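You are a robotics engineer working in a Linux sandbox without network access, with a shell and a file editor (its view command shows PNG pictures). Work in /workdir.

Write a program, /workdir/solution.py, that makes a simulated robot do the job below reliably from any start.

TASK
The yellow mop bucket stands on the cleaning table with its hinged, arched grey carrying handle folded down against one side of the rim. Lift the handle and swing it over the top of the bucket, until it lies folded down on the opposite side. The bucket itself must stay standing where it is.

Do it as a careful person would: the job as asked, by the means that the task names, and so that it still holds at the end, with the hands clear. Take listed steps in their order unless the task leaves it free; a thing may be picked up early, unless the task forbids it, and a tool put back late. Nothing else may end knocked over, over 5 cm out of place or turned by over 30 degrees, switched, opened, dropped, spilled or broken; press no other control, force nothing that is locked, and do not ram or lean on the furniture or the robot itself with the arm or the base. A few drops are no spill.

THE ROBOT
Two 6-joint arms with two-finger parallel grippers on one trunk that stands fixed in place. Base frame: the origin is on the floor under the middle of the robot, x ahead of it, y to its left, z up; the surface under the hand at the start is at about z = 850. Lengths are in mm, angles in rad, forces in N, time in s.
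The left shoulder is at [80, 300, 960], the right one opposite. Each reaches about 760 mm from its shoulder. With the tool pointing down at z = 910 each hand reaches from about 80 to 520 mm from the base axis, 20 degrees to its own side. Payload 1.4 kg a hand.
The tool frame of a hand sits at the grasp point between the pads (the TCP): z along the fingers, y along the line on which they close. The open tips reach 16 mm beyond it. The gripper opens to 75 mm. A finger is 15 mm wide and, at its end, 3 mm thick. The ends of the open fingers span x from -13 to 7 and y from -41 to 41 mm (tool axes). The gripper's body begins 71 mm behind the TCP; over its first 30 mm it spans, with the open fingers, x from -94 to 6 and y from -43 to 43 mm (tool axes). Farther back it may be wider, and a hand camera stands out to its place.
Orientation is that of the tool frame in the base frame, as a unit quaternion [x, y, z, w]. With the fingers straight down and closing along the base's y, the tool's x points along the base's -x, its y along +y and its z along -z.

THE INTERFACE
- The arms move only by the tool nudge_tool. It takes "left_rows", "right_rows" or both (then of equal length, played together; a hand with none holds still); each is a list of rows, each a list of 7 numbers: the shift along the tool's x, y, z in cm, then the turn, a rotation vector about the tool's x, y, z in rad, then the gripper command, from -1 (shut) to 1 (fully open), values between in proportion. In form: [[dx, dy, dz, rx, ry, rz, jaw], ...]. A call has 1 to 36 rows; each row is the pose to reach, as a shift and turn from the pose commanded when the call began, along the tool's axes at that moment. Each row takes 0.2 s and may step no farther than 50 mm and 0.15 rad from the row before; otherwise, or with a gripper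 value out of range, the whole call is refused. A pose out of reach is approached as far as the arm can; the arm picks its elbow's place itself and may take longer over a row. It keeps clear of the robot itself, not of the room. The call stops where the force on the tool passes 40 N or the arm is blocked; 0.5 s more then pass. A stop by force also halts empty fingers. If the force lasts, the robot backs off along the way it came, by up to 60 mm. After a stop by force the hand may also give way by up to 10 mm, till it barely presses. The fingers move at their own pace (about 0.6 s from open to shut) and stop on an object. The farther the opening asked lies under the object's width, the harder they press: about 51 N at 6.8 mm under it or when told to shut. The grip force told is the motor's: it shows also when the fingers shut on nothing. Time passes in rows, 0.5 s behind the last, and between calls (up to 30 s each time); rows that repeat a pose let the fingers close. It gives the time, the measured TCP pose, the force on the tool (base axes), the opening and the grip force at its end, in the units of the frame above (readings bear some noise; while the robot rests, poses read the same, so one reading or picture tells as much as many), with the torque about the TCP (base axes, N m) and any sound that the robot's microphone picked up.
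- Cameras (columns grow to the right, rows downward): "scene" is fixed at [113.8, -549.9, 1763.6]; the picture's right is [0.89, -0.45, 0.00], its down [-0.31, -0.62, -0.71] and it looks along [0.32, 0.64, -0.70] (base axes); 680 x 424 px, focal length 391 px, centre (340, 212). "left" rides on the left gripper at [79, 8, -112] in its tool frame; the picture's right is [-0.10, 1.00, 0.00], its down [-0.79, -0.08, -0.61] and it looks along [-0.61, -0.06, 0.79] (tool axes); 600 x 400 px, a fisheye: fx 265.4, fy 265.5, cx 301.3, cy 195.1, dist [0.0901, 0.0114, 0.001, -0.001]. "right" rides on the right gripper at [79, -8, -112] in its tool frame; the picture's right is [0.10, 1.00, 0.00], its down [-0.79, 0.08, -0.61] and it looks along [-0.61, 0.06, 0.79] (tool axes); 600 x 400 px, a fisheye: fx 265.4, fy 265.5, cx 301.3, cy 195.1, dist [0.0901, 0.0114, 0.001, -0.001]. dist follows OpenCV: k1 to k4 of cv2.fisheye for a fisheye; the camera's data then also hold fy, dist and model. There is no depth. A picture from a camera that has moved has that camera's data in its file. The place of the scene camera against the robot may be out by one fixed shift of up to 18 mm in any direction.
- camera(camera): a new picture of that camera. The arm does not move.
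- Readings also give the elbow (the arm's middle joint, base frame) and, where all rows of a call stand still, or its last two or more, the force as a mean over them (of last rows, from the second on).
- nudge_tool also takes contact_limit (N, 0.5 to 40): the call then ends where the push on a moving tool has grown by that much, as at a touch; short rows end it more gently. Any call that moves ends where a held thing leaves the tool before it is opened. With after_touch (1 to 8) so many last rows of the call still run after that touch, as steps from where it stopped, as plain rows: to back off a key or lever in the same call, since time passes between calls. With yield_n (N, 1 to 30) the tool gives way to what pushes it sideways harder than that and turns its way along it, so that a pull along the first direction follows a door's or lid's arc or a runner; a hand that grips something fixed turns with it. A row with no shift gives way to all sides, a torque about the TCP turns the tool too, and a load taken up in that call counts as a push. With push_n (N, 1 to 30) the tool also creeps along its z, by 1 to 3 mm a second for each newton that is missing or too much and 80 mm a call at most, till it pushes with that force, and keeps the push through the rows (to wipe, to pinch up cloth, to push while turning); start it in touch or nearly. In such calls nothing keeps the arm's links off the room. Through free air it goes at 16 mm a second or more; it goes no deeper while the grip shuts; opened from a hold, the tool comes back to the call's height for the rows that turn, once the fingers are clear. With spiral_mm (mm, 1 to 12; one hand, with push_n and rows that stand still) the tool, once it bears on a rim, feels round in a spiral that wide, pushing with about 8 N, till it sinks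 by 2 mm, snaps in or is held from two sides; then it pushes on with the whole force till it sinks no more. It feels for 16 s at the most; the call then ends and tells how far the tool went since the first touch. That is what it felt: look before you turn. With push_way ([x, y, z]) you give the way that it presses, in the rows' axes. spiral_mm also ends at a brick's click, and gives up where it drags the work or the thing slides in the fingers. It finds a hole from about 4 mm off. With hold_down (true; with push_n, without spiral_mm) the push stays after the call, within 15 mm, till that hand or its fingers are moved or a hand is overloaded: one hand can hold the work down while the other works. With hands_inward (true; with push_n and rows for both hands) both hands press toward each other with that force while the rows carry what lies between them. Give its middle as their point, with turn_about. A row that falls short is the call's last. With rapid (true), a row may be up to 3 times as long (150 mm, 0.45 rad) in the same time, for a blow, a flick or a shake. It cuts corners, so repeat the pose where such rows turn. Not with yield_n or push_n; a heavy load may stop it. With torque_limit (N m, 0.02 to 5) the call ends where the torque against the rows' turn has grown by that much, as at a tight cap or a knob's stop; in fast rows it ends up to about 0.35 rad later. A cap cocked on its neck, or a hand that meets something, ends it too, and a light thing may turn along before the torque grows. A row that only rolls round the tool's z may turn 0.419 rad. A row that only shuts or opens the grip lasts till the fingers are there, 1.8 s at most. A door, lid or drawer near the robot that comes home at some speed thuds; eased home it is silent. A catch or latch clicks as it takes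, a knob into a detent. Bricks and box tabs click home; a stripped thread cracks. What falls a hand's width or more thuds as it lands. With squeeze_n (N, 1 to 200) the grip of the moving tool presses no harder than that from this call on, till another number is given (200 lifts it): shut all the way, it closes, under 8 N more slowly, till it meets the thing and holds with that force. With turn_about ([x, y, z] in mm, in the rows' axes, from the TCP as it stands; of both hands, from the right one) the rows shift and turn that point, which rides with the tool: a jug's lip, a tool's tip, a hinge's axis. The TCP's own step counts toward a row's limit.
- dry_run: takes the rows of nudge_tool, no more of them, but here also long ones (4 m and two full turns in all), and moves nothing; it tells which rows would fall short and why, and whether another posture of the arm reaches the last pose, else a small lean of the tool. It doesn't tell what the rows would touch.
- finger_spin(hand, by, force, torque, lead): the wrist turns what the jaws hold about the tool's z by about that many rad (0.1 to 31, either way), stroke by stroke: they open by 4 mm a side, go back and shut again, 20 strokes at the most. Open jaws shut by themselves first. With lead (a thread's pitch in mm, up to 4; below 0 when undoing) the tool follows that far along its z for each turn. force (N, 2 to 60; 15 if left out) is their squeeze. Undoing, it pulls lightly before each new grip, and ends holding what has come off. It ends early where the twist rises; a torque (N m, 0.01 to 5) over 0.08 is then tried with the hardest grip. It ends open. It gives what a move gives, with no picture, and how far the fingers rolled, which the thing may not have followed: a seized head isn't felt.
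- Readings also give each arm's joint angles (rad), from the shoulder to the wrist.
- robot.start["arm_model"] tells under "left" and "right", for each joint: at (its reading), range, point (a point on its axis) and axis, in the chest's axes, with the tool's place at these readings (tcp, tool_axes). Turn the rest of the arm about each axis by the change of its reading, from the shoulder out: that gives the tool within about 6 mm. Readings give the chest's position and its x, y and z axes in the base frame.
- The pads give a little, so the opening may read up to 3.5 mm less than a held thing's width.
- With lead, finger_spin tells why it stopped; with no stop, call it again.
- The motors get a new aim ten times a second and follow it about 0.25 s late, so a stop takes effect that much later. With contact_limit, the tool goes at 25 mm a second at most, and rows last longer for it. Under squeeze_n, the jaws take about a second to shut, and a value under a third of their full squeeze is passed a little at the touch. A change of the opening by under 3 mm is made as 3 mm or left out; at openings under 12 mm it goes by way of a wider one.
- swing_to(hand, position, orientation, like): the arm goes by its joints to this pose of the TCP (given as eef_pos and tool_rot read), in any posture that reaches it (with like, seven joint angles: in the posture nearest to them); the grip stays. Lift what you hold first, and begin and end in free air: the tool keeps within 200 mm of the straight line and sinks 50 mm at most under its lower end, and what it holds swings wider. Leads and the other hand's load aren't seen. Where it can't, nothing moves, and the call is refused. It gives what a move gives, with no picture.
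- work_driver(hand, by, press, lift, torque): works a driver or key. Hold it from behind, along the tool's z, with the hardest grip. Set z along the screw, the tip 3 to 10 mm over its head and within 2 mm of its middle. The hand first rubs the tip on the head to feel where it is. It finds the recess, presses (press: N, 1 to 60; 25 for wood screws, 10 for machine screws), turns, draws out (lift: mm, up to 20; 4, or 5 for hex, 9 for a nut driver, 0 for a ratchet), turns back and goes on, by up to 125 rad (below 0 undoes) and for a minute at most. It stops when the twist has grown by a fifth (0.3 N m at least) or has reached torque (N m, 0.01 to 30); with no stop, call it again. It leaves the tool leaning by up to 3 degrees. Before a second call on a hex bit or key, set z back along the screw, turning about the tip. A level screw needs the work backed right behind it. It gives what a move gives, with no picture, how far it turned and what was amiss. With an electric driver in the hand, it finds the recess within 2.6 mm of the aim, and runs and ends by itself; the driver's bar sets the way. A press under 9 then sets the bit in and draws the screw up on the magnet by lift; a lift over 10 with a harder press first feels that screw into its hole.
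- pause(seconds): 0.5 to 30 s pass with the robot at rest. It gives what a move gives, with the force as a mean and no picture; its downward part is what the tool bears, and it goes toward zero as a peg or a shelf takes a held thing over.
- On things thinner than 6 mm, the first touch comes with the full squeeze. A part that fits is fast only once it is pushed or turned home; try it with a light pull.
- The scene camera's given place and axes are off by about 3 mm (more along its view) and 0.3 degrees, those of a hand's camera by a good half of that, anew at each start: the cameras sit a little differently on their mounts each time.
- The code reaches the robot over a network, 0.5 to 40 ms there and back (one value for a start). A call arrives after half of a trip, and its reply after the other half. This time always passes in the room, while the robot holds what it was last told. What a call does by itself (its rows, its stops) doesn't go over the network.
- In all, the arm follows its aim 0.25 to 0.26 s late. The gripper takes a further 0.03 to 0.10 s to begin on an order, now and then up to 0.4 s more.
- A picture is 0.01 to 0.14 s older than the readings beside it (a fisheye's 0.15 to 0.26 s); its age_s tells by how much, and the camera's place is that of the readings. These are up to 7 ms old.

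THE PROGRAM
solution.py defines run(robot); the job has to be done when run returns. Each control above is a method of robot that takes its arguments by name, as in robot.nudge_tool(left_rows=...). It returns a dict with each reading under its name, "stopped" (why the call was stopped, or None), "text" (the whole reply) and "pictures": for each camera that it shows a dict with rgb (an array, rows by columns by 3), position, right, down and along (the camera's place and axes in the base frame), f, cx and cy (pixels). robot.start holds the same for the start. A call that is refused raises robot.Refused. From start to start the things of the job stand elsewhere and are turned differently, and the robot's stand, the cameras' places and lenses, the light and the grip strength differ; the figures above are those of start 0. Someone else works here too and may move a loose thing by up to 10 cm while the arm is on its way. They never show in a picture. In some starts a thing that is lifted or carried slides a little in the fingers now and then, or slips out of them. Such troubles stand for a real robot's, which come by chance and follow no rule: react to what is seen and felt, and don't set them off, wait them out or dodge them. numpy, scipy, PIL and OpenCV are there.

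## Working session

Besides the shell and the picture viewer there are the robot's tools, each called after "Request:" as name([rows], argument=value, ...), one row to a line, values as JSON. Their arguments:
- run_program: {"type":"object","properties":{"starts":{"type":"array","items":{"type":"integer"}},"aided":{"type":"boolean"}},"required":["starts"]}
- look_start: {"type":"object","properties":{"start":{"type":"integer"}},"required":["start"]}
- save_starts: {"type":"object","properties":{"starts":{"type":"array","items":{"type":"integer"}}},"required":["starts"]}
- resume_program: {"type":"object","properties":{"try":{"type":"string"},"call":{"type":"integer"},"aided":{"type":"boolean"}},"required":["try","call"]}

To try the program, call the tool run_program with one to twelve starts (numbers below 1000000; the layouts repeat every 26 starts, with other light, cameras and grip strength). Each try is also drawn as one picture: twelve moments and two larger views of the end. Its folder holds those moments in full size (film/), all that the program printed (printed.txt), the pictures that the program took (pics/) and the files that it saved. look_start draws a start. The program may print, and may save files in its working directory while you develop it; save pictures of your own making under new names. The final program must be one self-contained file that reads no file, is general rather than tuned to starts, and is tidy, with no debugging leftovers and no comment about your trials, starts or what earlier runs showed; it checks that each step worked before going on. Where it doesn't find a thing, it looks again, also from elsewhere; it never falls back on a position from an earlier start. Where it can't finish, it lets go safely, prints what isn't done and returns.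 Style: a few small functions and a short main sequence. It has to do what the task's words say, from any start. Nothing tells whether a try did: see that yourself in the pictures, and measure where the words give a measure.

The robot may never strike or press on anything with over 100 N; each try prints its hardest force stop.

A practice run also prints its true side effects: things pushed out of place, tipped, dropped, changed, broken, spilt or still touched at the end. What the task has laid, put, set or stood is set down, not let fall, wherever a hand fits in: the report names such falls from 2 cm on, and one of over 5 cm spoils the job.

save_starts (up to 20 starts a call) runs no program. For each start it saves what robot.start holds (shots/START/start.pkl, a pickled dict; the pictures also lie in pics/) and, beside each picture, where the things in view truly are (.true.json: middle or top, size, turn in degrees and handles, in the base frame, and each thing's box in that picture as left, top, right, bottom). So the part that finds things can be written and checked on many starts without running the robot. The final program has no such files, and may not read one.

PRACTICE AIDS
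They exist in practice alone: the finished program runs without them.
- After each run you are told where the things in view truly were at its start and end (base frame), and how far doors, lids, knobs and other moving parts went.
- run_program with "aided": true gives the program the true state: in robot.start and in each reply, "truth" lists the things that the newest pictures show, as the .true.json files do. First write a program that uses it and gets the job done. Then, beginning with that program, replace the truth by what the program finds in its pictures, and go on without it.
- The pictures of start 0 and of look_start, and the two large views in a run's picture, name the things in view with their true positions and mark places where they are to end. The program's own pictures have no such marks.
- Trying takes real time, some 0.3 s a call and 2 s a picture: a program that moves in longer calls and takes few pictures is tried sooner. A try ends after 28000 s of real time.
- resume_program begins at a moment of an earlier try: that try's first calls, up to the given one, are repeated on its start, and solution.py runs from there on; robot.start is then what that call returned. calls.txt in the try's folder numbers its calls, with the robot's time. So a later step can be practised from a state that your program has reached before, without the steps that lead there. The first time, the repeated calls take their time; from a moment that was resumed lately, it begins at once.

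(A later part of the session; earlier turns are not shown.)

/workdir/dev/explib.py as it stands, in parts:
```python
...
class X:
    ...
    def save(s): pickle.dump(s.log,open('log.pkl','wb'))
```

```bash
cd /workdir && cat solution.py && ls && cat dev/build.sh
```

```text
"""Swing the mop bucket's carrying handle over the top and lay it down on the other side.

One hand, pointing along the hinge axis, takes the handle loosely between its fingers near the
front hinge and rolls over with it. A model of the bucket is fitted to the scene picture to plan
this, and to the hand's own pictures to keep the fingertips between the rim and the handle's edge.

Bucket frame: origin in the middle of the hinge axis, x along it away from the robot, z up.
The handle's angle is 0 upright and positive toward the robot's right. Lengths are in mm.
"""
from contextlib import suppress

import cv2
import numpy as np
from scipy.ndimage import map_coordinates
from scipy.spatial.transform import Rotation

TABLE_Z = 850.0
HINGE_HEIGHT = 246.0
FOLDED = np.radians(93)
FINGER_TIP = np.array([6.0, 0.0, 15.0])     # in the tool frame
CAGE_RADIUS = 80.0          # of the fingertips, from the hinge axis
CAGE_OPENING = 30.0
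CAGE_PLAY = np.radians(8)   # the handle leans this far from the middle onto the lower finger
CLEAR, BESIDE_RIM, DEEP = -210.0, -157.5, -132.0    # the fingertips' x in the bucket frame
OVERHEAD = 130.0            # the hand comes and goes this far above the hinge
STATIONS = np.radians([84, 75, 66, 57, 40, 15, -18, -36, -48, -57, -64, -71, -79, -86, -93])
ARC_STEP = 0.08             # short, since the soft joints stray on longer moves
ATTEMPTS = 5
GOOD_FIT = 0.55             # the share of the model's outline that a picture has to show
YELLOW, GREY, HANDLE = 1, 2, 3


class Trouble(Exception):
    """A step did not work."""


def turn(axis, angle):
    return Rotation.from_rotvec(np.eye(3)["xyz".index(axis)] * angle).as_matrix()


# ---------------------------------------------------------------- the bucket's shape

def tube(profile, angles, centre=(0, 0, 0)):
    """Grid of points on stacked ellipses, each given as (half length, half width, height)."""
    a, b, z = np.array(profile, float).T[:, :, None]
    return np.stack([a * np.cos(angles), b * np.sin(angles), z + 0 * angles], -1) + centre


def box(centre, half):
    a, b, z = half[0] * 2 ** 0.5, half[1] * 2 ** 0.5, half[2]
    return tube([(0, 0, -z), (a, b, -z), (a, b, z), (0, 0, z)], np.pi * np.arange(0.25, 2.3, 0.5), centre)


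def bucket_shape(angle):
    """The bucket, its wringer and (unless the angle is None) its handle, as (grid, label) pairs."""
    full = np.linspace(0, 2 * np.pi, 65)
    foot = -HINGE_HEIGHT
    wall = np.linspace((154.8, 114.4, foot + 4), (176.4, 129.5, 9.3), 14)
    lip = [(186.8, 136.5, 9.3), (186.8, 136.5, 18.5), (183.6, 133.3, 21.6), (176.4, 129.5, 21.6)]
    body = [(0, 0, foot), (151.2, 110.8, foot), *wall, *lip, *(wall[::-2] - (3, 3, 0)), (0, 0, foot + 3)]
    cone = np.linspace((61, 61, -91), (103.3, 103.3, 38), 6)
    wringer = [(0, 0, -91), *cone, (111, 111, 38), (111, 111, 43), (78, 78, 43), (0, 0, 43)]
    parts = [(tube(body, full), YELLOW), (box((-183.6, 0, 1.2), (6, 16.3, 15.9)), YELLOW),
             (tube(wringer, full[::2], (63, 0, 0)), GREY), (box((180, 0, 30), (15, 22, 10)), GREY)]
    parts += [(box((62.5, y, 31.6), (25.8, 17, 10)), GREY) for y in (109.6, -109.6)]
    if angle is not None:
        band = [(193.7 + 9.8 * np.cos(a), 140.8 + 9.8 * np.cos(a), 4.3 * np.sin(a)) for a in full[::8]]
        parts.append((tube(band, full / 2) @ turn("x", angle + np.pi / 2).T, HANDLE))
    return parts


# ---------------------------------------------------------------- seeing

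class View:
    """A picture with its camera and the measures of yellow that the fit needs."""

    def __init__(self, picture):
        self.camera = picture
        self.place = np.array(picture["position"])
        rgb = cv2.GaussianBlur(picture["rgb"].astype(np.float32), (0, 0), 0.8)
        grey = rgb[(rgb.min(-1) > 70) & (rgb.min(-1) > 0.75 * rgb.max(-1))].mean(0)
        self.rgb = rgb = rgb * (grey.mean() / grey)
        warm = rgb[..., :2].min(-1)
        self.chroma = np.maximum(warm - rgb[..., 2], 0)
        self.yellow = self.chroma / (warm + rgb[..., 2] + 15)
        self.bright = rgb.max(-1)

    def project(self, points):
        c = self.camera
        q = (points - self.place) @ np.array([c["right"], c["down"], c["along"]]).T
        if c.get("model") == "fisheye":
            r = np.linalg.norm(q[..., :2], axis=-1) + 1e-9
            t = np.arctan2(r, q[..., 2])
            scale = t * np.polyval([*c["dist"][::-1], 1], t * t) / r
        else:
            scale = 1 / q[..., 2]
        return q[..., :2] * scale[..., None] * (c["f"], c.get("fy", c["f"])) + (c["cx"], c["cy"])


def sample(image, pixels, order=1, outside=np.nan):
    return map_coordinates(image, [pixels[..., 1], pixels[..., 0]], order=order, cval=outside)


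def render(view, shape, axes, origin):
    """A picture of the shape's labels, and the edges along which its surfaces turn away."""
    quads, edges = [], []
    for grid, label in shape:
        grid = grid @ axes.T + origin
        px = view.project(grid)
        rays = (grid[:-1, :-1] + grid[1:, 1:]) / 2 - view.place
        depth = np.linalg.norm(rays, axis=-1)
        facing = (np.cross(grid[:-1, 1:] - grid[1:, :-1], grid[1:, 1:] - grid[:-1, :-1]) * rays).sum(-1) < 0
        shown = facing & (rays @ view.camera["along"] > 0.3 * depth)
        corners = np.stack([px[:-1, :-1], px[:-1, 1:], px[1:, 1:], px[1:, :-1]], 2)[shown]
        quads += [(d, c, label) for d, c in zip(depth[shown], np.int32(np.round(corners * 16)))]
        for axis, (di, dj) in enumerate([(0, 1), (1, 0)]):
            i, j = np.nonzero(facing != np.roll(facing, 1, axis))
            edges.append((grid[i, j], grid[i + di, j + dj], np.full(len(i), label)))
    labels = np.zeros(view.bright.shape, np.uint8)
    for _, corners, label in sorted(quads, key=lambda quad: -quad[0]):
        cv2.fillConvexPoly(labels, corners, label, shift=4)
    return labels, [np.concatenate(column) for column in zip(*edges)]


def outline(view, shape, axes, origin):
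    """Points on the border of the visible yellow, their labels, pixels and normals out of the yellow."""
    labels, (a, b, own) = render(view, shape, axes, origin)
    step = view.project(b) - view.project(a)
    length = np.linalg.norm(step, axis=1) + 1e-9
    edge, part = np.nonzero(np.arange(8) < np.ceil((length[:, None] - 1.5) / 8))
    along = (part + 0.5) / np.bincount(edge)[edge]
    points, own = a[edge] + along[:, None] * (b - a)[edge], own[edge]
    px, normals = view.project(points), (step[:, ::-1] * (1, -1) / length[:, None])[edge]
    before, behind = (sample(labels, px + s * normals, 0, 255) for s in (-2, 2))
    keep = ((before == YELLOW) != (behind == YELLOW)) & ((before == own) | (behind == own))
    keep &= np.maximum(before, behind) < 255
    normals *= np.where(before == YELLOW, 1, -1)[:, None]
    return points[keep], own[keep], px[keep], normals[keep]


def best_shift(view, px, normals, reach):
    """The shift in the picture that best lays an outline on the yellow's border."""
    mask = cv2.GaussianBlur(np.float32(view.yellow > 0.17), (0, 0), 3)
    steps = np.arange(-reach, reach + 1, 4)
    shifts = np.stack(np.meshgrid(steps, steps), -1).reshape(-1, 1, 2)
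    inner, outer = (sample(mask, px + s * normals + shifts, 0, 0) for s in (-5, 5))
    return shifts[(inner - outer).sum(1).argmax(), 0]


def border_offsets(view, px, normals, reach):
    """How far along each normal the yellow ends (nan if it doesn't, or at a black gripper)."""
    steps = np.arange(-reach - 4, reach + 5.0)
    lines = px[:, None] + steps[:, None] * normals[:, None]
    yellow, chroma, bright = (sample(image, lines) for image in (view.yellow, view.chroma, view.bright))
    drop = chroma[:, 2:-4] - chroma[:, 4:-2]
    before, peak, behind = drop[:, :-2], drop[:, 1:-1], drop[:, 2:]
    inner, outer = yellow[:, 1:-7], yellow[:, 7:-1]
    border = (peak >= before) & (peak > behind) & (inner > outer + 0.13) & (inner > 2 * outer) & (outer < 0.2)
    offsets = steps[4:-4] + 0.5 * (before - behind) / np.minimum(before + behind - 2 * peak, -1e-6)
    nearest = np.arange(len(px)), np.where(border, abs(offsets), np.inf).argmin(1)
    return np.where((border & (bright[:, 7:-1] > 50))[nearest], offsets[nearest], np.nan)


def fit(view, axes, origin, angle, pivot, spread, searches):
    """Moves the model onto the picture; returns its axes, its origin and the share of its outline found.

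    spread: the doubt in its turn about the pivot (3 values), its shift (3) and its handle's angle (1).
    searches: the reaches, in pixels, of the coarse searches that come first.
    """
    moved, share = np.zeros(7), 0.0
    stiffness = np.diag(1 / np.square(spread))
    for step, reach in enumerate([*searches, 20, 14, 10, 8, 6, 4, 4, 3, 3]):
        shape = bucket_shape(None if angle is None else angle + moved[6])
        points, labels, px, normals = outline(view, shape, axes, origin)
        if len(points) < 20:
            return axes, origin, 0.0
        if step < len(searches):
            offsets, scale = normals @ best_shift(view, px, normals, reach), 8.0
            weights = np.full(len(px), scale ** -2)
        else:
            offsets, scale = border_offsets(view, px, normals, reach), reach / 3
            hidden = np.isnan(offsets) & (sample(view.bright, px + 3 * normals) < 60)
            share = (abs(offsets) < 1.2).sum() / max(30, (~hidden).sum())
            weights = np.nan_to_num(scale ** 2 / (scale ** 2 + offsets ** 2) ** 2)
        slopes = np.stack([((view.project(points + 0.1 * e) - px) * normals).sum(1) / 0.1 for e in np.eye(3)], 1)
        swung = np.cross(points - origin, slopes) @ axes[:, 0] * (labels == HANDLE)
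        jacobian = np.c_[np.cross(points - pivot, slopes), slopes, swung]
        change = np.linalg.solve(jacobian.T * weights @ jacobian + stiffness,
                                 jacobian.T * weights @ np.nan_to_num(offsets) - stiffness @ moved)
        rotation = Rotation.from_rotvec(change[:3]).as_matrix()
        axes, origin = rotation @ axes, pivot + rotation @ (origin - pivot) + change[3:6]
        pivot, moved = pivot + change[3:6], moved + change
    return axes, origin, share


def lies_folded(view, axes, origin, side):
    """Whether the handle hides the yellow behind its resting place on this side (1 right, -1 left)."""
    bare, _ = render(view, bucket_shape(None), axes, origin)
    full, _ = render(view, bucket_shape(side * FOLDED), axes, origin)
    strip = cv2.erode(np.uint8((bare == YELLOW) & (full == HANDLE)), np.ones((3, 3))) > 0
    strip &= (view.bright > 50) | (view.yellow > 0.25)
    return (view.yellow[strip] < 0.2).sum() > 0.7 * max(20, strip.sum())


def locate(view, tilt):
    """The bucket's axes and origin, its handle's side and the fit's share, for a camera out by tilt (rad)."""
    middle = np.array([550.0, 0.0, TABLE_Z + HINGE_HEIGHT])
    spread = (tilt, tilt, 0.4, 300, 300, 8 + 300 * tilt, 0.002)
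    fits = [fit(view, turn("z", yaw), middle, None, middle, spread, (200, 60, 16))
            for yaw in (-0.7, 0.0, 0.7)]
    axes, origin, _ = max(fits, key=lambda f: f[2])
    near = 1 if axes[:, 1] @ (view.place - origin) < 0 else -1
    side = near if lies_folded(view, axes, origin, near) else -near
    axes, origin, share = fit(view, axes, origin, side * FOLDED, origin, spread, ())
    return turn("z", np.arctan2(axes[1, 0], axes[0, 0])), np.r_[origin[:2], middle[2]], side, share


# ---------------------------------------------------------------- planning

def joint_angles(hand, position, axes):
    """The arm's joint angles for this TCP pose, and the room (rad) that they leave to their limits."""
    mirror = 1 if hand == "left" else -1
    upper, fore = 264.0, 252.2
    wrist = position - axes @ (44.7, 0, 166) - (60, 300 * mirror, 960)
    heading = np.arctan2(wrist[1], wrist[0])
    wrist, axes = turn("z", -heading) @ wrist, turn("z", -heading) @ axes
    yaw, pitch = np.arcsin(axes[1, 2]), np.arctan2(-axes[2, 2], axes[0, 2])
    roll = np.arctan2(axes[1, 0], axes[1, 1])
    out, up = wrist[0] - 20 - 74.2 * np.cos(pitch), wrist[2] + 74.2 * np.sin(pitch)
    bend = np.arccos(np.clip((out ** 2 + up ** 2 - upper ** 2 - fore ** 2) / (2 * upper * fore), -1, 1))
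    rise = np.arctan2(up, out) + np.arctan2(fore * np.sin(bend), upper + fore * np.cos(bend))
    angles = np.array([-mirror * heading, np.pi / 2 - rise, 0, bend + 0.24, pitch + rise - bend - 0.24,
                       np.pi / 2 + mirror * yaw, -mirror * roll])
    low = np.array([-2.58, -1.53, -9, 0.45, -1.53, 0.04, -2.05])
    high = np.array([3.01, 2.05, 9, 3.05, 1.53, 3.1, 2.05])
    return angles, np.minimum(angles - low, high - angles).min()


def cage_pose(axes, origin, lean, angle, depth, lift=0.0):
    """TCP pose with the fingertips at this depth and a finger on each side of a handle at this angle."""
    tool = axes @ turn("z", lean) @ turn("x", angle) @ turn("y", np.pi / 2)
    tip = origin + axes @ turn("x", angle) @ (depth, 0, CAGE_RADIUS) + (0, 0, lift)
    return tip - tool @ FINGER_TIP, tool


def depth_at(angle):
    """The fingers reach deep round the handle above the bucket, but only up to the rim beside it."""
    return np.interp(abs(angle), np.radians([38, 56]), [DEEP, BESIDE_RIM])


def choose_arm(axes, origin):
    """The hand, and the tool's lean off the hinge axis, that leave the joints most room in the swing."""
    stations = [(angle, depth_at(angle)) for angle in np.linspace(-FOLDED, FOLDED, 13)]
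    stations += [(angle, CLEAR, lift) for angle in (-FOLDED, FOLDED) for lift in (0, OVERHEAD)]

    def room(hand, lean):
        return min(joint_angles(hand, *cage_pose(axes, origin, lean, *s))[1] for s in stations)

    options = [(hand, lean) for hand in ("left", "right") for lean in np.radians(np.arange(-20, 21, 4))]
    hand, lean = max(options, key=lambda option: min(room(*option), 0.3) - 0.5 * abs(option[1]))
    if room(hand, lean) < -0.1:
        raise Trouble("the handle's arc is out of reach")
    return hand, lean


# ---------------------------------------------------------------- moving

class Arm:
    """One arm and its latest readings."""

    def __init__(self, robot, hand):
        self.robot, self.hand, self.mirror = robot, hand, 1 if hand == "left" else -1
        self.take(robot.start)

    def take(self, reply):
        self.position = np.array(reply[self.hand + "_eef_pos"])
        self.axes = Rotation.from_quat(reply[self.hand + "_tool_rot"]).as_matrix()
        if reply["stopped"]:
            raise Trouble(f"the {self.hand} arm was stopped ({reply['stopped']})")

    def tip(self):
        return self.position + self.axes @ FINGER_TIP

    def follow(self, poses):
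        """Plays TCP poses, one a row, with the fingers set to the cage's opening."""
        rows = [[*((position - self.position) @ self.axes / 10).tolist(),
                 *Rotation.from_matrix(self.axes.T @ axes).as_rotvec().tolist(), CAGE_OPENING / 37.5 - 1]
                for position, axes in poses]
        self.take(self.robot.nudge_tool(**{self.hand + "_rows": rows}))

    def line(self, position, axes, step=15.0):
        rotation = Rotation.from_matrix(self.axes.T @ axes).as_rotvec()
        count = int(max(np.linalg.norm(position - self.position) / step, np.linalg.norm(rotation) / 0.08)) + 1
        self.follow([(self.position + (position - self.position) * s,
                      self.axes @ Rotation.from_rotvec(rotation * s).as_matrix())
                     for s in np.linspace(0, 1, min(count, 36) + 1)[1:]])

    def settle(self, position, axes, step=15.0):
        """Goes to a pose and takes out what the soft joints leave over."""
        self.line(position, axes, step)
        for _ in range(5):
            miss = position - self.position
            if np.linalg.norm(miss) < 2:
                return
            self.line(self.position + 0.7 * miss, self.axes)
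        if np.linalg.norm(position - self.position) > 7:
            raise Trouble(f"the {self.hand} hand falls short of its aim")

    def swing(self, position, axes):
        """A long move through free air: by the joints, or else in a straight line."""
        try:
            self.take(self.robot.swing_to(hand=self.hand, position=position.tolist(),
                                          orientation=Rotation.from_matrix(axes).as_quat().tolist(),
                                          like=joint_angles(self.hand, position, axes)[0].tolist()))
        except self.robot.Refused:
            self.line(position, axes)

    def park(self):
        """Folds the arm low on its own side, out of the scene camera's way."""
        heading = turn("z", 0.75 * self.mirror)
        self.swing(heading @ (260, 0, 0) + (60, 300 * self.mirror, TABLE_Z + 180), heading @ turn("y", 1.85))

    def stand_by(self, roll=0.0):
        """Holds the hand high on its own side; a roll turns its camera toward the bucket."""
        axes = turn("y", 1.7) @ turn("z", roll * self.mirror)
        self.swing(np.array([380, 340 * self.mirror, TABLE_Z + 430]), axes)


# ---------------------------------------------------------------- the job

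def picture(robot, camera):
    return View(robot.camera(camera=camera)["pictures"][camera])


def clear_table(arms):
    """Draws each hand that is still low over the table up and back, and parks its arm."""
    for arm in arms.values():
        if arm.position[2] < TABLE_Z + 100:
            arm.line(np.array([290, 335 * arm.mirror, TABLE_Z + 130]), arm.axes, 25)
            arm.park()


def find_bucket(robot, arms):
    """The bucket's axes and origin and its handle's side, from the scene camera or else from a hand's."""
    *found, share = locate(picture(robot, "scene"), 0.005)
    for arm in arms.values():
        if share < GOOD_FIT:
            arm.stand_by(1.4)
            *found, share = locate(picture(robot, arm.hand), 0.05)
            arm.park()
    if share < GOOD_FIT:
        raise Trouble("the bucket isn't found")
    return found


class Swing:
    """One arm's way round the bucket. origin is the hinge's place as this arm reads it just now."""

    def __init__(self, arm, axes, origin, lean):
        self.arm, self.axes, self.origin, self.lean = arm, axes, origin, lean
        self.seen_axes = axes       # as the hand's camera has them, which is some degrees out
        self.carrying = False

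    def pose(self, angle, depth=None, lift=0.0):
        return cage_pose(self.axes, self.origin, self.lean, angle, depth_at(angle) if depth is None else depth, lift)

    def look(self, expected, other, leeway=16):
        """Fits the bucket to a new picture of the hand, for two angles of its handle, and corrects origin.

        Returns the side where the handle lies folded (0 if on neither), or None if nothing fits within leeway.
        """
        view, tip = picture(self.arm.robot, self.arm.hand), self.arm.tip()
        guess = tip + self.seen_axes @ self.axes.T @ (self.origin - tip)
        spread = (0.002 * leeway,) * 3 + (0.3 * leeway,) * 3 + (0.05 if self.carrying else 0.002,)
        fits = [(*fit(view, self.seen_axes, guess, angle, tip, spread, searches), angle)
                for angle in (expected, other) for searches in ((), (2 * leeway, 16))]
        axes, seen, share, angle = max(fits, key=lambda f: f[2] + 0.15 * (f[3] == expected))
        origin = tip + self.axes @ axes.T @ (seen - tip)
        twist = Rotation.from_matrix(axes @ self.axes.T).magnitude()
        if share < GOOD_FIT or np.linalg.norm(origin - self.origin) > leeway or twist > 0.25:
            return None
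        self.origin, self.seen_axes = origin, axes
        side = np.sign(angle)
        return side if abs(angle) == FOLDED and lies_folded(view, axes, seen, side) else 0

    def sees_handle(self, side, leeway=16):
        """Whether the handle lies folded on this side; the bucket has to be where it is expected."""
        seen = self.look(side * FOLDED, -side * FOLDED, leeway)
        if seen is None:
            raise Trouble("the bucket isn't where it was seen")
        return seen == side

    def find_handle(self, likely):
        """Hovers over one side and, if need be, the other; returns the side where the handle lies."""
        for side in (likely, -likely):
            self.arm.stand_by()
            self.arm.swing(*self.pose(side * FOLDED, CLEAR, OVERHEAD))
            if self.sees_handle(side, 50):
                return side
        raise Trouble("the handle isn't found")

    def take_handle(self, side):
        """Comes down before the bucket and slides a finger over and one under the handle."""
        for depth, lift, step in ((CLEAR, 60, 15), (CLEAR, 0, 15), (BESIDE_RIM - 22, 0, 8), (BESIDE_RIM, 0, 5)):
            self.arm.settle(*self.pose(side * FOLDED, depth, lift), step)
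            if not self.sees_handle(side):
                raise Trouble("the handle is no longer in its place")

    def angle(self):
        """Where the fingertips are on their arc."""
        _, y, z = (self.arm.tip() - self.origin) @ self.axes
        return np.arctan2(-y, z)

    def arc(self, goal):
        """Rolls on to this angle in short steps; a finger that catches on the rim is drawn back a little."""
        idle, snags = 0.0, 0
        for _ in range(40):
            angle = self.angle()
            if abs(goal - angle) < 0.03:
                return
            step = np.clip(goal - angle, -ARC_STEP, ARC_STEP)
            self.arm.line(*self.pose(angle + step), 4)
            idle = idle + step if (self.angle() - angle) / step < 0.2 else 0.0
            if abs(idle) > 2.9 * ARC_STEP:
                if snags == 3:
                    break
                self.origin = self.origin - 2.5 * self.axes[:, 0]
                self.arm.line(*self.pose(self.angle() - idle), 4)
                idle, snags = 0.0, snags + 1
        raise Trouble("the hand is held up on its arc")

    def carry_over(self, side):
        """Lifts the handle, leads it over the top and lowers it, looking at each station."""
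        self.carrying = True
        for station in side * STATIONS:
            self.arc(station)
            over, slant = np.sign(station), abs(self.angle())
            angles = over * min(slant + CAGE_PLAY, FOLDED), over * FOLDED
            folded = self.look(*angles)
            if folded is None and slant > 0.7:
                folded = self.look(*angles, 30)
            if folded and 0.9 < slant < 1.2:
                self.carrying = False
                raise Trouble("the handle isn't on the fingers")
        self.carrying = False

    def let_go(self, side):
        """Slides the fingers off the handle and makes sure that it lies folded on this side."""
        self.arm.line(*self.pose(side * FOLDED, CLEAR), 8)
        if not self.sees_handle(side):
            raise Trouble("the handle isn't lying on the other side")

    def leave(self):
        """Lowers the handle if the hand still bears it, then takes the hand out, up and away."""
        if self.carrying:
            with suppress(Trouble):
                self.arc(np.copysign(FOLDED, self.angle()))
        for way, goal in ((-self.axes[:, 0], -CLEAR), (self.axes[:, 2], OVERHEAD)):
            missing = goal - (self.arm.tip() - self.origin) @ way
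            if missing > 10:
                with suppress(Trouble):
                    self.arm.line(self.arm.position + missing * way, self.arm.axes)
        self.arm.stand_by()
        self.arm.park()


def run(robot):
    arms = {hand: Arm(robot, hand) for hand in ("left", "right")}
    first_side = None
    for _ in range(ATTEMPTS):
        try:
            clear_table(arms)
            axes, origin, likely = find_bucket(robot, arms)
            hand, lean = choose_arm(axes, origin)
            swing = Swing(arms[hand], axes, origin, lean)
            try:
                side = swing.find_handle(likely)
                first_side = first_side or side
                if side == first_side:
                    swing.take_handle(side)
                    swing.carry_over(side)
                    swing.let_go(-side)
            finally:
                swing.leave()
            print("The handle lies folded down on the other side.")
            return
        except (Trouble, robot.Refused) as trouble:
            print("Setback:", trouble)
    print("Not done: the handle wasn't seen lying folded down on the other side.")
dev
pics
runs
shots
solution.py
start0
#!/bin/sh
grep -v 'DEBUG' /workdir/dev/core.py > /workdir/solution.py
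```

```bash
cd /workdir && grep -n "self.rgb\|\.rgb" dev/*.py | head; grep -n "STATIONS" dev/core.py; grep -n DEBUG dev/core.py; cat dev/hook.py | head -60
```

```text
dev/calib2.py:22:        h=t['mop bucket handle']; ax=h['axis']; Rb=turn('z',np.arctan2(ax[1],ax[0])); p=np.array(h['pivot']); v=View(c); del v.rgb
dev/core.py:82:        self.rgb = rgb = rgb * (grey.mean() / grey)
dev/core_old.py:75:        self.rgb = rgb = rgb * (grey.mean() / grey)
26:STATIONS = np.radians([84, 75, 66, 57, 40, 15, -18, -36, -48, -57, -64, -71, -79, -86, -93])
440:        for station in side * STATIONS:
193:    fit.angle = None if angle is None else angle + moved[6]  # DEBUG
317:            print("REFUSED swing")  # DEBUG
381:        DEBUG(self, expected, fits, axes, seen, origin, tip)
426:            DEBUG2(self, angle + step)
431:                print("SNAG")  # DEBUG
480:            print(origin.round(), likely, hand, np.degrees(lean).round())  # DEBUG


np.set_printoptions(precision=1, suppress=True, linewidth=200)
def _clear(t):
    g=np.array([t[0]/186.8**2,t[1]/136.5**2]); k=np.hypot(t[0]/186.8,t[1]/136.5)
    return (k-1)*k/np.linalg.norm(g)
_out=[]
def note(*a): _out.append(' '.join(map(str,a)))
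_print=print
def print(*a): note(*a); _print(*a)
def DEBUG(s, handle, fits, axes, seen, origin, tip):
    t=(tip-seen)@axes
    note("  look %4.0f share %s"%(np.degrees(handle),' '.join('%.2f'%f[2] for f in fits)),"shift",(origin-s.origin)@s.axes,"tip",t,"ang %.0f clr %.1f"%(np.degrees(np.arctan2(-t[1],t[2])),_clear([t[0],np.hypot(t[1],t[2])])),
          "rot",np.degrees(Rotation.from_matrix(axes@s.axes.T).as_rotvec()))
def DEBUG2(s, angle):
    note("  arc %4.0f lag"%np.degrees(angle),(s.arm.position-s.pose(angle)[0])@s.axes)
_run = run
def run(robot):
    import pickle
    log=[robot.start]
    class W:
        start=robot.start; Refused=robot.Refused
        def __getattr__(s,n):
            def f(**k):
                r=getattr(robot,n)(**k); log.append(r)
                for t in r.get('truth',[]) or []:
                    if t['name']=='mop bucket handle' and n=='camera': note('     truth #%d'%(len(log)-1),k['camera'],t['now'],t['pivot'],t['axis'][1])
                return r
            return f
    try: _run(W())
    finally: pickle.dump(log,open('log.pkl','wb')); open('notes.txt','w').write('\n'.join(_out)+'\n')
```

```bash
cd /workdir && python3 - <<'E'
p='dev/core.py'
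s=open(p).read()
s=s.replace("self.rgb = rgb = rgb * (grey.mean() / grey)","rgb = rgb * (grey.mean() / grey)")
s=s.replace("STATIONS = np.radians([84, 75, 66, 57, 40, 15, -18, -36, -48, -57, -64, -71, -79, -86, -93])",
"STATIONS = np.radians([84, 75, 66, 57, 40, 15, -18, -36, -48, -57, -64, -71, -79, -86, -93])    # stops to look")
open(p,'w').write(s)
E
sh dev/build.sh; awk 'length>120' solution.py; python3 -c "import ast;ast.parse(open('solution.py').read())"; python3 -m pyflakes solution.py 2>&1 | head; md5sum solution.py
```

```text
python3.13: No module named pyflakes
dc00bc569f016146176637a3b8062dd1  solution.py
```

Request:
run_program(starts=[38,39,40,41,42,43,44,45,46,47,48,49])

```text
start 38: the program ran to its end; ended at 78 s after 87 calls; force stops 0; side effects: none; picture: runs/012_start38/film.png
truly, at the start (base frame, mm): mop bucket handle middle [601.0, -152.0, 1091.0], turned to 93.0 degrees (shut 93.0, open -93.0); sponge middle [490.0, 350.0, 866.0]; spray bottle middle [690.0, -300.0, 985.0], turned -90.0 degrees; mop bucket middle [588.0, -60.0, 995.0], turned 8.0 degrees; water jug middle [730.0, 300.0, 922.0], turned -90.0 degrees; spray bottle trigger middle [690.0, -263.0, 1075.0], turned to -0.0 degrees (shut 0.0, open 20.0)
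truly, at the end (base frame, mm): mop bucket handle middle [575.0, 32.0, 1091.0], turned to -93.0 degrees (shut 93.0, open -93.0); sponge middle [490.0, 350.0, 866.0]
truly, parts that move: mop bucket handle turns from 93 (shut) to -93 (open) degrees: 93 at the start, -93 to 93 on the way, -93 at the end; spray bottle trigger turns from 0 (shut) to 20 (open) degrees: -0 at the start, -0 to -0 on the way, -0 at the end
The handle lies folded down on the other side.

start 39: the program ran to its end; ended at 74 s after 82 calls; force stops 0; side effects: none; picture: runs/012_start39/film.png
truly, at the start (base frame, mm): mop bucket handle middle [545.0, 7.0, 1091.0], turned to 93.0 degrees (shut 93.0, open -93.0); sponge middle [540.0, 500.0, 866.0]; mop bucket middle [559.0, 99.0, 995.0], turned -9.0 degrees; spray bottle middle [740.0, -150.0, 985.0], turned -90.0 degrees; water jug middle [780.0, 450.0, 922.0], turned -90.0 degrees; spray bottle trigger middle [740.0, -113.0, 1075.0], turned to -0.0 degrees (shut 0.0, open 20.0)
truly, at the end (base frame, mm): mop bucket handle middle [573.0, 191.0, 1091.0], turned to -93.0 degrees (shut 93.0, open -93.0); sponge middle [540.0, 500.0, 866.0]
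truly, parts that move: mop bucket handle turns from 93 (shut) to -93 (open) degrees: 93 at the start, -93 to 93 on the way, -93 at the end; spray bottle trigger turns from 0 (shut) to 20 (open) degrees: -0 at the start, -0 to -0 on the way, -0 at the end
The handle lies folded down on the other side.

start 40: the program ran to its end; ended at 74 s after 83 calls; force stops 0; side effects: none; picture: runs/012_start40/film.png
truly, at the start (base frame, mm): mop bucket handle middle [548.0, -48.0, 1091.0], turned to 93.0 degrees (shut 93.0, open -93.0); sponge middle [540.0, 400.0, 866.0]; mop bucket middle [555.0, 44.0, 995.0], turned -4.0 degrees; spray bottle middle [740.0, -250.0, 985.0], turned -90.0 degrees; water jug middle [780.0, 350.0, 922.0], turned -90.0 degrees; spray bottle trigger middle [740.0, -213.0, 1075.0], turned to -0.0 degrees (shut 0.0, open 20.0)
truly, at the end (base frame, mm): mop bucket handle middle [562.0, 137.0, 1091.0], turned to -93.0 degrees (shut 93.0, open -93.0); sponge middle [540.0, 400.0, 866.0]
truly, parts that move: mop bucket handle turns from 93 (shut) to -93 (open) degrees: 93 at the start, -93 to 93 on the way, -93 at the end; spray bottle trigger turns from 0 (shut) to 20 (open) degrees: -0 at the start, -0 to -0 on the way, -0 at the end
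The handle lies folded down on the other side.

start 41: the program ran to its end; ended at 72 s after 79 calls; force stops 0; side effects: none; picture: runs/012_start41/film.png
truly, at the start (base frame, mm): mop bucket handle middle [514.0, -61.0, 1091.0], turned to 93.0 degrees (shut 93.0, open -93.0); sponge middle [490.0, 350.0, 866.0]; spray bottle middle [690.0, -300.0, 985.0], turned -90.0 degrees; mop bucket middle [532.0, 30.0, 995.0], turned -11.0 degrees; water jug middle [730.0, 300.0, 922.0], turned -90.0 degrees; spray bottle trigger middle [690.0, -263.0, 1075.0], turned to -0.0 degrees (shut 0.0, open 20.0)
truly, at the end (base frame, mm): mop bucket handle middle [550.0, 121.0, 1091.0], turned to -93.0 degrees (shut 93.0, open -93.0); sponge middle [490.0, 350.0, 866.0]
truly, parts that move: mop bucket handle turns from 93 (shut) to -93 (open) degrees: 93 at the start, -93 to 93 on the way, -93 at the end; spray bottle trigger turns from 0 (shut) to 20 (open) degrees: -0 at the start, -0 to -0 on the way, -0 at the end
The handle lies folded down on the other side.

start 42: the program ran to its end; ended at 105 s after 96 calls; force stops 0; side effects: none; picture: runs/012_start42/film.png
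truly, at the start (base frame, mm): mop bucket handle middle [518.0, 50.0, 1091.0], turned to 93.0 degrees (shut 93.0, open -93.0); mop bucket middle [526.0, 142.0, 995.0], turned -5.0 degrees; sponge middle [540.0, 500.0, 866.0]; spray bottle middle [740.0, -150.0, 985.0], turned -90.0 degrees; spray bottle trigger middle [740.0, -113.0, 1075.0], turned to -0.0 degrees (shut 0.0, open 20.0)
truly, at the end (base frame, mm): mop bucket handle middle [518.0, 50.0, 1091.0], turned to 93.0 degrees (shut 93.0, open -93.0); mop bucket middle [526.0, 142.0, 995.0], turned -5.0 degrees
truly, parts that move: mop bucket handle turns from 93 (shut) to -93 (open) degrees: 93 at the start, 93 to 93 on the way, 93 at the end; spray bottle trigger turns from 0 (shut) to 20 (open) degrees: -0 at the start, -0 to -0 on the way, -0 at the end
Setback: the handle is no longer in its place
Setback: the handle is no longer in its place
Setback: the handle is no longer in its place
Setback: the handle is no longer in its place
Setback: the handle is no longer in its place
Not done: the handle wasn't seen lying folded down on the other side.

start 43: the program ran to its end; ended at 76 s after 84 calls; force stops 0; side effects: none; picture: runs/012_start43/film.png
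truly, at the start (base frame, mm): mop bucket handle middle [559.0, -44.0, 1091.0], turned to 93.0 degrees (shut 93.0, open -93.0); sponge middle [490.0, 400.0, 866.0]; spray bottle middle [690.0, -250.0, 985.0], turned -90.0 degrees; mop bucket middle [528.0, 43.0, 995.0], turned 20.0 degrees; water jug middle [730.0, 350.0, 922.0], turned -90.0 degrees; spray bottle trigger middle [690.0, -213.0, 1075.0], turned to -0.0 degrees (shut 0.0, open 20.0)
truly, at the end (base frame, mm): mop bucket handle middle [497.0, 130.0, 1091.0], turned to -93.0 degrees (shut 93.0, open -93.0); sponge middle [490.0, 400.0, 866.0]
truly, parts that move: mop bucket handle turns from 93 (shut) to -93 (open) degrees: 93 at the start, -93 to 93 on the way, -93 at the end; spray bottle trigger turns from 0 (shut) to 20 (open) degrees: -0 at the start, -0 to -0 on the way, -0 at the end
The handle lies folded down on the other side.

start 44: the program ran to its end; ended at 81 s after 89 calls; force stops 0; side effects: none; picture: runs/012_start44/film.png
truly, at the start (base frame, mm): mop bucket handle middle [490.0, -4.0, 1091.0], turned to 93.0 degrees (shut 93.0, open -93.0); sponge middle [490.0, 450.0, 866.0]; mop bucket middle [487.0, 89.0, 995.0], turned 2.0 degrees; spray bottle middle [690.0, -200.0, 985.0], turned -90.0 degrees; water jug middle [730.0, 400.0, 922.0], turned -90.0 degrees; spray bottle trigger middle [690.0, -163.0, 1075.0], turned to -0.0 degrees (shut 0.0, open 20.0)
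truly, at the end (base frame, mm): mop bucket handle middle [484.0, 182.0, 1091.0], turned to -93.0 degrees (shut 93.0, open -93.0); sponge middle [490.0, 450.0, 866.0]
truly, parts that move: mop bucket handle turns from 93 (shut) to -93 (open) degrees: 93 at the start, -93 to 93 on the way, -93 at the end; spray bottle trigger turns from 0 (shut) to 20 (open) degrees: -0 at the start, -0 to -0 on the way, -0 at the end
The handle lies folded down on the other side.

start 45: the program ran to its end; ended at 82 s after 88 calls; force stops 0; side effects: none; picture: runs/012_start45/film.png
truly, at the start (base frame, mm): mop bucket handle middle [529.0, 56.0, 1091.0], turned to 93.0 degrees (shut 93.0, open -93.0); sponge middle [490.0, 500.0, 866.0]; mop bucket middle [500.0, 144.0, 995.0], turned 18.0 degrees; spray bottle middle [690.0, -150.0, 985.0], turned -90.0 degrees; spray bottle trigger middle [690.0, -113.0, 1075.0], turned to -0.0 degrees (shut 0.0, open 20.0)
truly, at the end (base frame, mm): mop bucket handle middle [471.0, 232.0, 1091.0], turned to -93.0 degrees (shut 93.0, open -93.0); sponge middle [490.0, 500.0, 866.0]; mop bucket middle [500.0, 144.0, 995.0], turned 18.0 degrees
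truly, parts that move: mop bucket handle turns from 93 (shut) to -93 (open) degrees: 93 at the start, -93 to 93 on the way, -93 at the end; spray bottle trigger turns from 0 (shut) to 20 (open) degrees: -0 at the start, -0 to -0 on the way, -0 at the end
The handle lies folded down on the other side.

start 46: the program ran to its end; ended at 113 s after 126 calls; force stops 0; side effects: none; picture: runs/012_start46/film.png
truly, at the start (base frame, mm): mop bucket handle middle [628.0, -70.0, 1091.0], turned to 93.0 degrees (shut 93.0, open -93.0); sponge middle [540.0, 400.0, 866.0]; mop bucket middle [618.0, 22.0, 995.0], turned 6.0 degrees; water jug middle [780.0, 350.0, 922.0], turned -90.0 degrees
truly, at the end (base frame, mm): mop bucket handle middle [608.0, 114.0, 1091.0], turned to -93.0 degrees (shut 93.0, open -93.0); sponge middle [540.0, 400.0, 866.0]
truly, parts that move: mop bucket handle turns from 93 (shut) to -93 (open) degrees: 93 at the start, -93 to 93 on the way, -93 at the end; spray bottle trigger turns from 0 (shut) to 20 (open) degrees: -0 at the start, -0 to -0 on the way, -0 at the end
Setback: the handle is no longer in its place
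Setback: the handle is no longer in its place
The handle lies folded down on the other side.

start 47: the program ran to its end; ended at 76 s after 82 calls; force stops 0; side effects: none; picture: runs/012_start47/film.png
truly, at the start (base frame, mm): mop bucket handle middle [554.0, 47.0, 1091.0], turned to 93.0 degrees (shut 93.0, open -93.0); sponge middle [540.0, 500.0, 866.0]; mop bucket middle [579.0, 136.0, 995.0], turned -16.0 degrees; spray bottle middle [740.0, -150.0, 985.0], turned -90.0 degrees; spray bottle trigger middle [740.0, -113.0, 1075.0], turned to -0.0 degrees (shut 0.0, open 20.0)
truly, at the end (base frame, mm): mop bucket handle middle [604.0, 225.0, 1091.0], turned to -93.0 degrees (shut 93.0, open -93.0); sponge middle [540.0, 500.0, 866.0]
truly, parts that move: mop bucket handle turns from 93 (shut) to -93 (open) degrees: 93 at the start, -93 to 93 on the way, -93 at the end; spray bottle trigger turns from 0 (shut) to 20 (open) degrees: -0 at the start, -0 to -0 on the way, -0 at the end
The handle lies folded down on the other side.

start 48: the program ran to its end; ended at 94 s after 96 calls; force stops 0; side effects: none; picture: runs/012_start48/film.png
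truly, at the start (base frame, mm): mop bucket handle middle [550.0, -30.0, 1091.0], turned to 93.0 degrees (shut 93.0, open -93.0); sponge middle [540.0, 400.0, 866.0]; mop bucket middle [524.0, 59.0, 995.0], turned 16.0 degrees; spray bottle middle [740.0, -250.0, 985.0], turned -90.0 degrees; water jug middle [780.0, 350.0, 922.0], turned -90.0 degrees; spray bottle trigger middle [740.0, -213.0, 1075.0], turned to -0.0 degrees (shut 0.0, open 20.0)
truly, at the end (base frame, mm): mop bucket handle middle [498.0, 148.0, 1091.0], turned to -93.0 degrees (shut 93.0, open -93.0); sponge middle [540.0, 400.0, 866.0]
truly, parts that move: mop bucket handle turns from 93 (shut) to -93 (open) degrees: 93 at the start, -93 to 93 on the way, -93 at the end; spray bottle trigger turns from 0 (shut) to 20 (open) degrees: -0 at the start, -0 to -0 on the way, -0 at the end
Setback: the handle is no longer in its place
The handle lies folded down on the other side.

start 49: the program ran to its end; ended at 70 s after 80 calls; force stops 0; side effects: none; picture: runs/012_start49/film.png
truly, at the start (base frame, mm): mop bucket handle middle [528.0, 42.0, 1091.0], turned to 93.0 degrees (shut 93.0, open -93.0); sponge middle [540.0, 450.0, 866.0]; mop bucket middle [533.0, 135.0, 995.0], turned -3.0 degrees; spray bottle middle [740.0, -200.0, 985.0], turned -90.0 degrees; spray bottle trigger middle [740.0, -163.0, 1075.0], turned to -0.0 degrees (shut 0.0, open 20.0)
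truly, at the end (base frame, mm): mop bucket handle middle [538.0, 227.0, 1091.0], turned to -93.0 degrees (shut 93.0, open -93.0); sponge middle [540.0, 450.0, 866.0]
truly, parts that move: mop bucket handle turns from 93 (shut) to -93 (open) degrees: 93 at the start, -93 to 93 on the way, -93 at the end; spray bottle trigger turns from 0 (shut) to 20 (open) degrees: -0 at the start, -0 to -0 on the way, -0 at the end
The handle lies folded down on the other side.
```

```bash
cd /workdir && cat runs/012_start42/calls.txt | cut -c1-150 | head -40; ls runs/012_start42/pics | head -30; ls dev
```

```text
1 1.6 s nudge_tool
2 3.0 s swing_to
3 4.7 s nudge_tool
4 6.1 s swing_to
5 6.1 s camera
6 8.2 s swing_to
7 9.9 s swing_to
8 9.9 s camera
9 11.9 s nudge_tool
10 12.6 s nudge_tool
11 12.6 s camera
12 14.4 s nudge_tool
13 15.2 s nudge_tool
14 15.2 s camera
15 16.8 s nudge_tool
16 17.5 s nudge_tool
17 17.6 s camera
18 19.3 s nudge_tool
19 20.1 s nudge_tool
20 20.1 s camera
21 21.7 s nudge_tool
22 24.2 s nudge_tool
23 26.0 s swing_to
24 27.4 s swing_to
25 27.4 s camera
26 29.4 s swing_to
27 31.1 s swing_to
28 31.1 s camera
29 33.0 s nudge_tool
30 33.0 s camera
31 34.8 s nudge_tool
32 34.8 s camera
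33 36.4 s nudge_tool
34 37.2 s nudge_tool
35 37.2 s camera
36 38.6 s nudge_tool
37 41.0 s nudge_tool
38 42.7 s swing_to
39 44.1 s swing_to
40 44.1 s camera
000_left.json
000_left.png
000_right.json
000_right.png
000_scene.json
000_scene.png
006_scene.json
006_scene.png
009_left.json
009_left.png
013_left.json
013_left.png
016_left.json
016_left.png
020_left.json
020_left.png
023_left.json
023_left.png
029_scene.json
029_scene.png
032_left.json
032_left.png
035_left.json
035_left.png
037_left.json
037_left.png
040_left.json
040_left.png
047_scene.json
047_scene.png
build.sh
calib.py
calib2.py
chk.py
core.py
core_old.py
e1.py
e2.py
explib.py
faults.py
hook.py
kin.py
mont.py
occl.py
parkopt.py
reach.py
reach2.py
rect.py
replay.py
replay2.py
selfcol.py
shape.json
shape2.json
shiftreach.py
showdbg.py
slip.py
stats.py
t1.py
tips.py
vis.py
zoom.py
```

View /workdir/runs/012_start42/film.png

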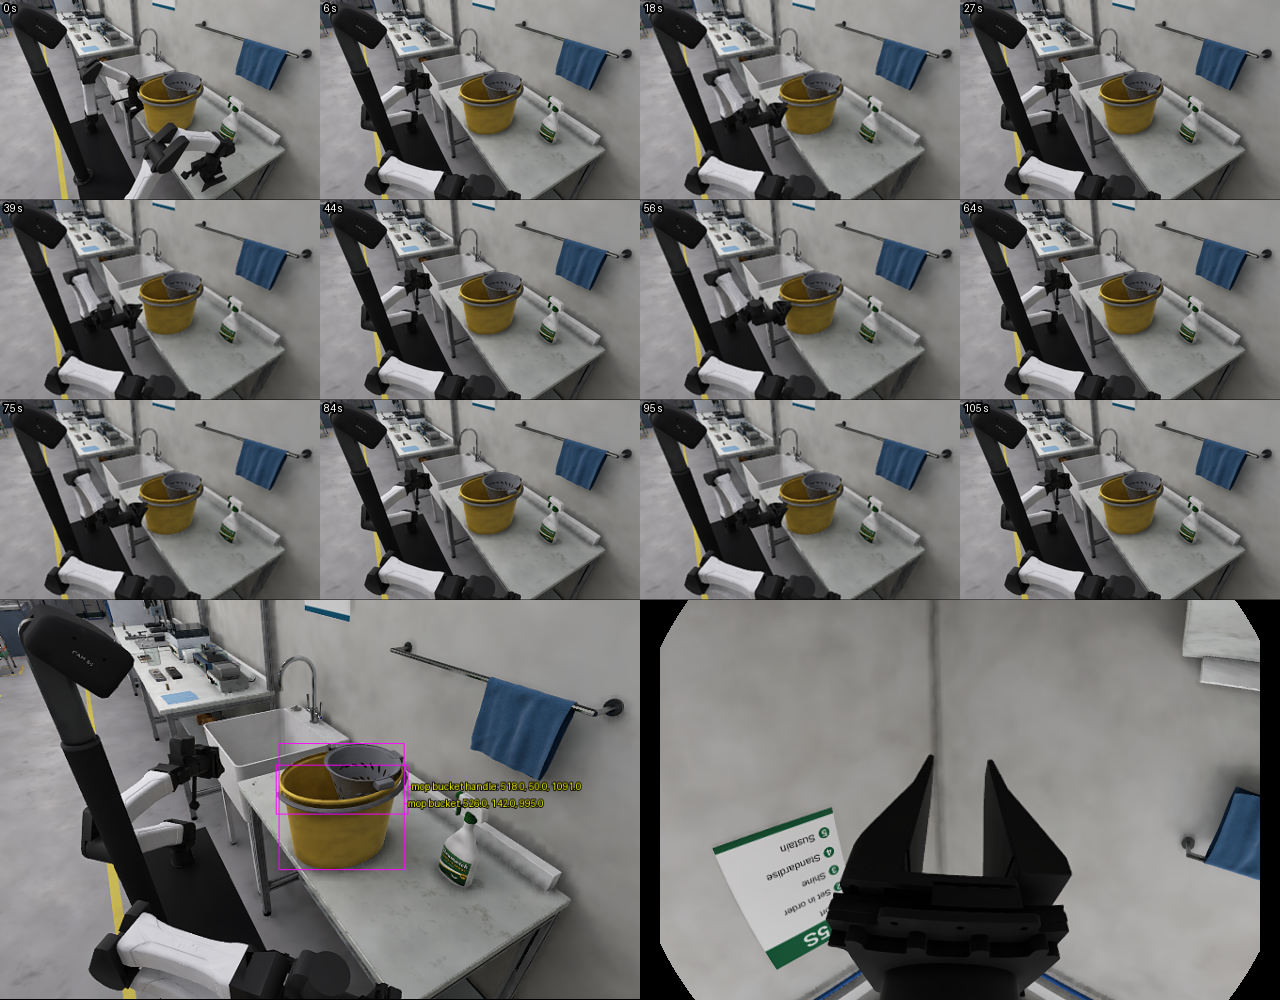

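```bash
cd /workdir && cat dev/mont.py; cat dev/replay2.py; ls runs/012_start42/pics/*.png | tr '\n' ' '; echo; ls runs/012_start46/pics/*.png | xargs -n1 basename | tr '\n' ' '; echo;  ls runs/012_start48/pics/*.png | xargs -n1 basename | tr '\n' ' '; cat runs/012_start42/pics/023_left.json
```

```text
import sys,cv2,numpy as np
out,cols,*fs=sys.argv[1:]; cols=int(cols)
ims=[]
for f in fs:
    im=cv2.imread(f); im=cv2.copyMakeBorder(im,0,max(0,424-im.shape[0]),0,max(0,680-im.shape[1]),0) if any('scene' in g for g in fs) else im
    cv2.putText(im,f.split('/')[-1][:-4],(5,18),0,.6,(0,0,255),2); ims.append(im)
while len(ims)%cols: ims.append(np.zeros_like(ims[0]))
cv2.imwrite(out,np.vstack([np.hstack(ims[i:i+cols]) for i in range(0,len(ims),cols)]))
import sys,pickle,glob
from replay import *
cfgs={'A .032/4.8 fix':(.032,4.8,.002),'B .032/4.8':(.032,4.8,.05),'C .012/2':(.012,2,.05),'D .006/1':(.006,1,.05),'E .003/1':(.003,1,.05)}
for f in sys.argv[1:]:
    print(f); first=True; prev={}
    for k,c,tip,R,h in frames(f):
        A=turn('z',np.arctan2(h['axis'][1],h['axis'][0])); o=np.array(h['pivot']); v=View(c); th=np.radians(h['now']); out=''
        for n,sp in cfgs.items():
            if first: a,oo,sh=fit(v,A,o,th,tip,(.06,)*3+(12,)*3+(.002,),(72,24))
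            else:
                dR,dt=prev[n]; t=(tip-o-dt)@A; ha=np.arctan2(-t[1],t[2]); carried=t[0]>-170
                g=np.clip(ha+np.sign(ha)*.14,-FOLDED,FOLDED) if carried else th
                if n[0]=='A': g=th
                a,oo,sh=fit(v,dR@A,tip+dR@(o+dt-tip),g,tip,(sp[0],)*3+(sp[1],)*3+(sp[2] if carried else .002,),())
            t=(tip-oo)@a; dt=tip-A@t-o
            if sh>.5 or first: prev[n]=(a@A.T,dt)
            d=dt@A
            out+=' | %.2f %5.1f %5.1f %5.1f rz%4.1f c%5.1f e%4.1f'%(sh,*d,np.degrees(Rotation.from_matrix(a@A.T).as_rotvec())[2],clear(np.array([t[0],np.hypot(t[1],t[2])])),np.degrees(fit.angle-th))
        first=False
        print('%2d %4.0f'%(k,h['now']),out)
runs/012_start42/pics/000_left.png runs/012_start42/pics/000_right.png runs/012_start42/pics/000_scene.png runs/012_start42/pics/006_scene.png runs/012_start42/pics/009_left.png runs/012_start42/pics/013_left.png runs/012_start42/pics/016_left.png runs/012_start42/pics/020_left.png runs/012_start42/pics/023_left.png runs/012_start42/pics/029_scene.png runs/012_start42/pics/032_left.png runs/012_start42/pics/035_left.png runs/012_start42/pics/037_left.png runs/012_start42/pics/040_left.png runs/012_start42/pics/047_scene.png runs/012_start42/pics/050_left.png runs/012_start42/pics/054_left.png runs/012_start42/pics/056_left.png runs/012_start42/pics/059_left.png runs/012_start42/pics/062_left.png runs/012_start42/pics/068_scene.png runs/012_start42/pics/071_left.png runs/012_start42/pics/075_left.png runs/012_start42/pics/078_left.png runs/012_start42/pics/082_left.png runs/012_start42/pics/084_left.png runs/012_start42/pics/090_scene.png runs/012_start42/pics/093_left.png runs/012_start42/pics/097_left.png runs/012_start42/pics/100_left.png runs/012_start42/pics/105_left.png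 runs/012_start42/pics/107_left.png 
000_left.png 000_right.png 000_scene.png 006_scene.png 009_right.png 016_right.png 021_right.png 026_scene.png 029_right.png 037_right.png 042_right.png 048_right.png 051_right.png 057_scene.png 060_right.png 063_right.png 065_right.png 069_right.png 073_right.png 076_right.png 082_right.png 085_right.png 089_right.png 093_right.png 100_right.png 109_right.png 114_right.png 119_right.png 122_right.png 124_right.png 128_right.png 132_right.png 135_right.png 139_right.png 141_right.png 
000_left.png 000_right.png 000_scene.png 006_scene.png 011_right.png 013_right.png 015_right.png 020_scene.png 025_right.png 027_right.png 032_right.png 035_right.png 037_right.png 041_right.png 046_right.png 050_right.png 053_right.png 058_right.png 065_right.png 074_right.png 080_right.png 084_right.png 088_right.png 091_right.png 095_right.png 098_right.png 101_right.png 105_right.png 107_right.png {"position": [245.5, 164.4, 1104.1], "right": [-0.0097, -0.149, 0.9888], "down": [-0.6865, -0.718, -0.115], "along": [0.7271, -0.6799, -0.0954], "f": 265.4, "cx": 301.3, "cy": 195.1, "fy": 265.5, "dist": [0.0901, 0.0114, 0.001, -0.001], "model": "fisheye", "age_s": 0.169}
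```

```bash
cd /workdir && python3 - <<'E'
from PIL import Image
fs=['runs/012_start42/pics/%s_left.png'%n for n in ('009','016','020','023')]
ims=[Image.open(f) for f in fs]
W=Image.new('RGB',(1200,800))
for i,m in enumerate(ims): W.paste(m,((i%2)*600,(i//2)*400))
W.save('/tmp/m42.png')
E
```

```text
(no output)
```

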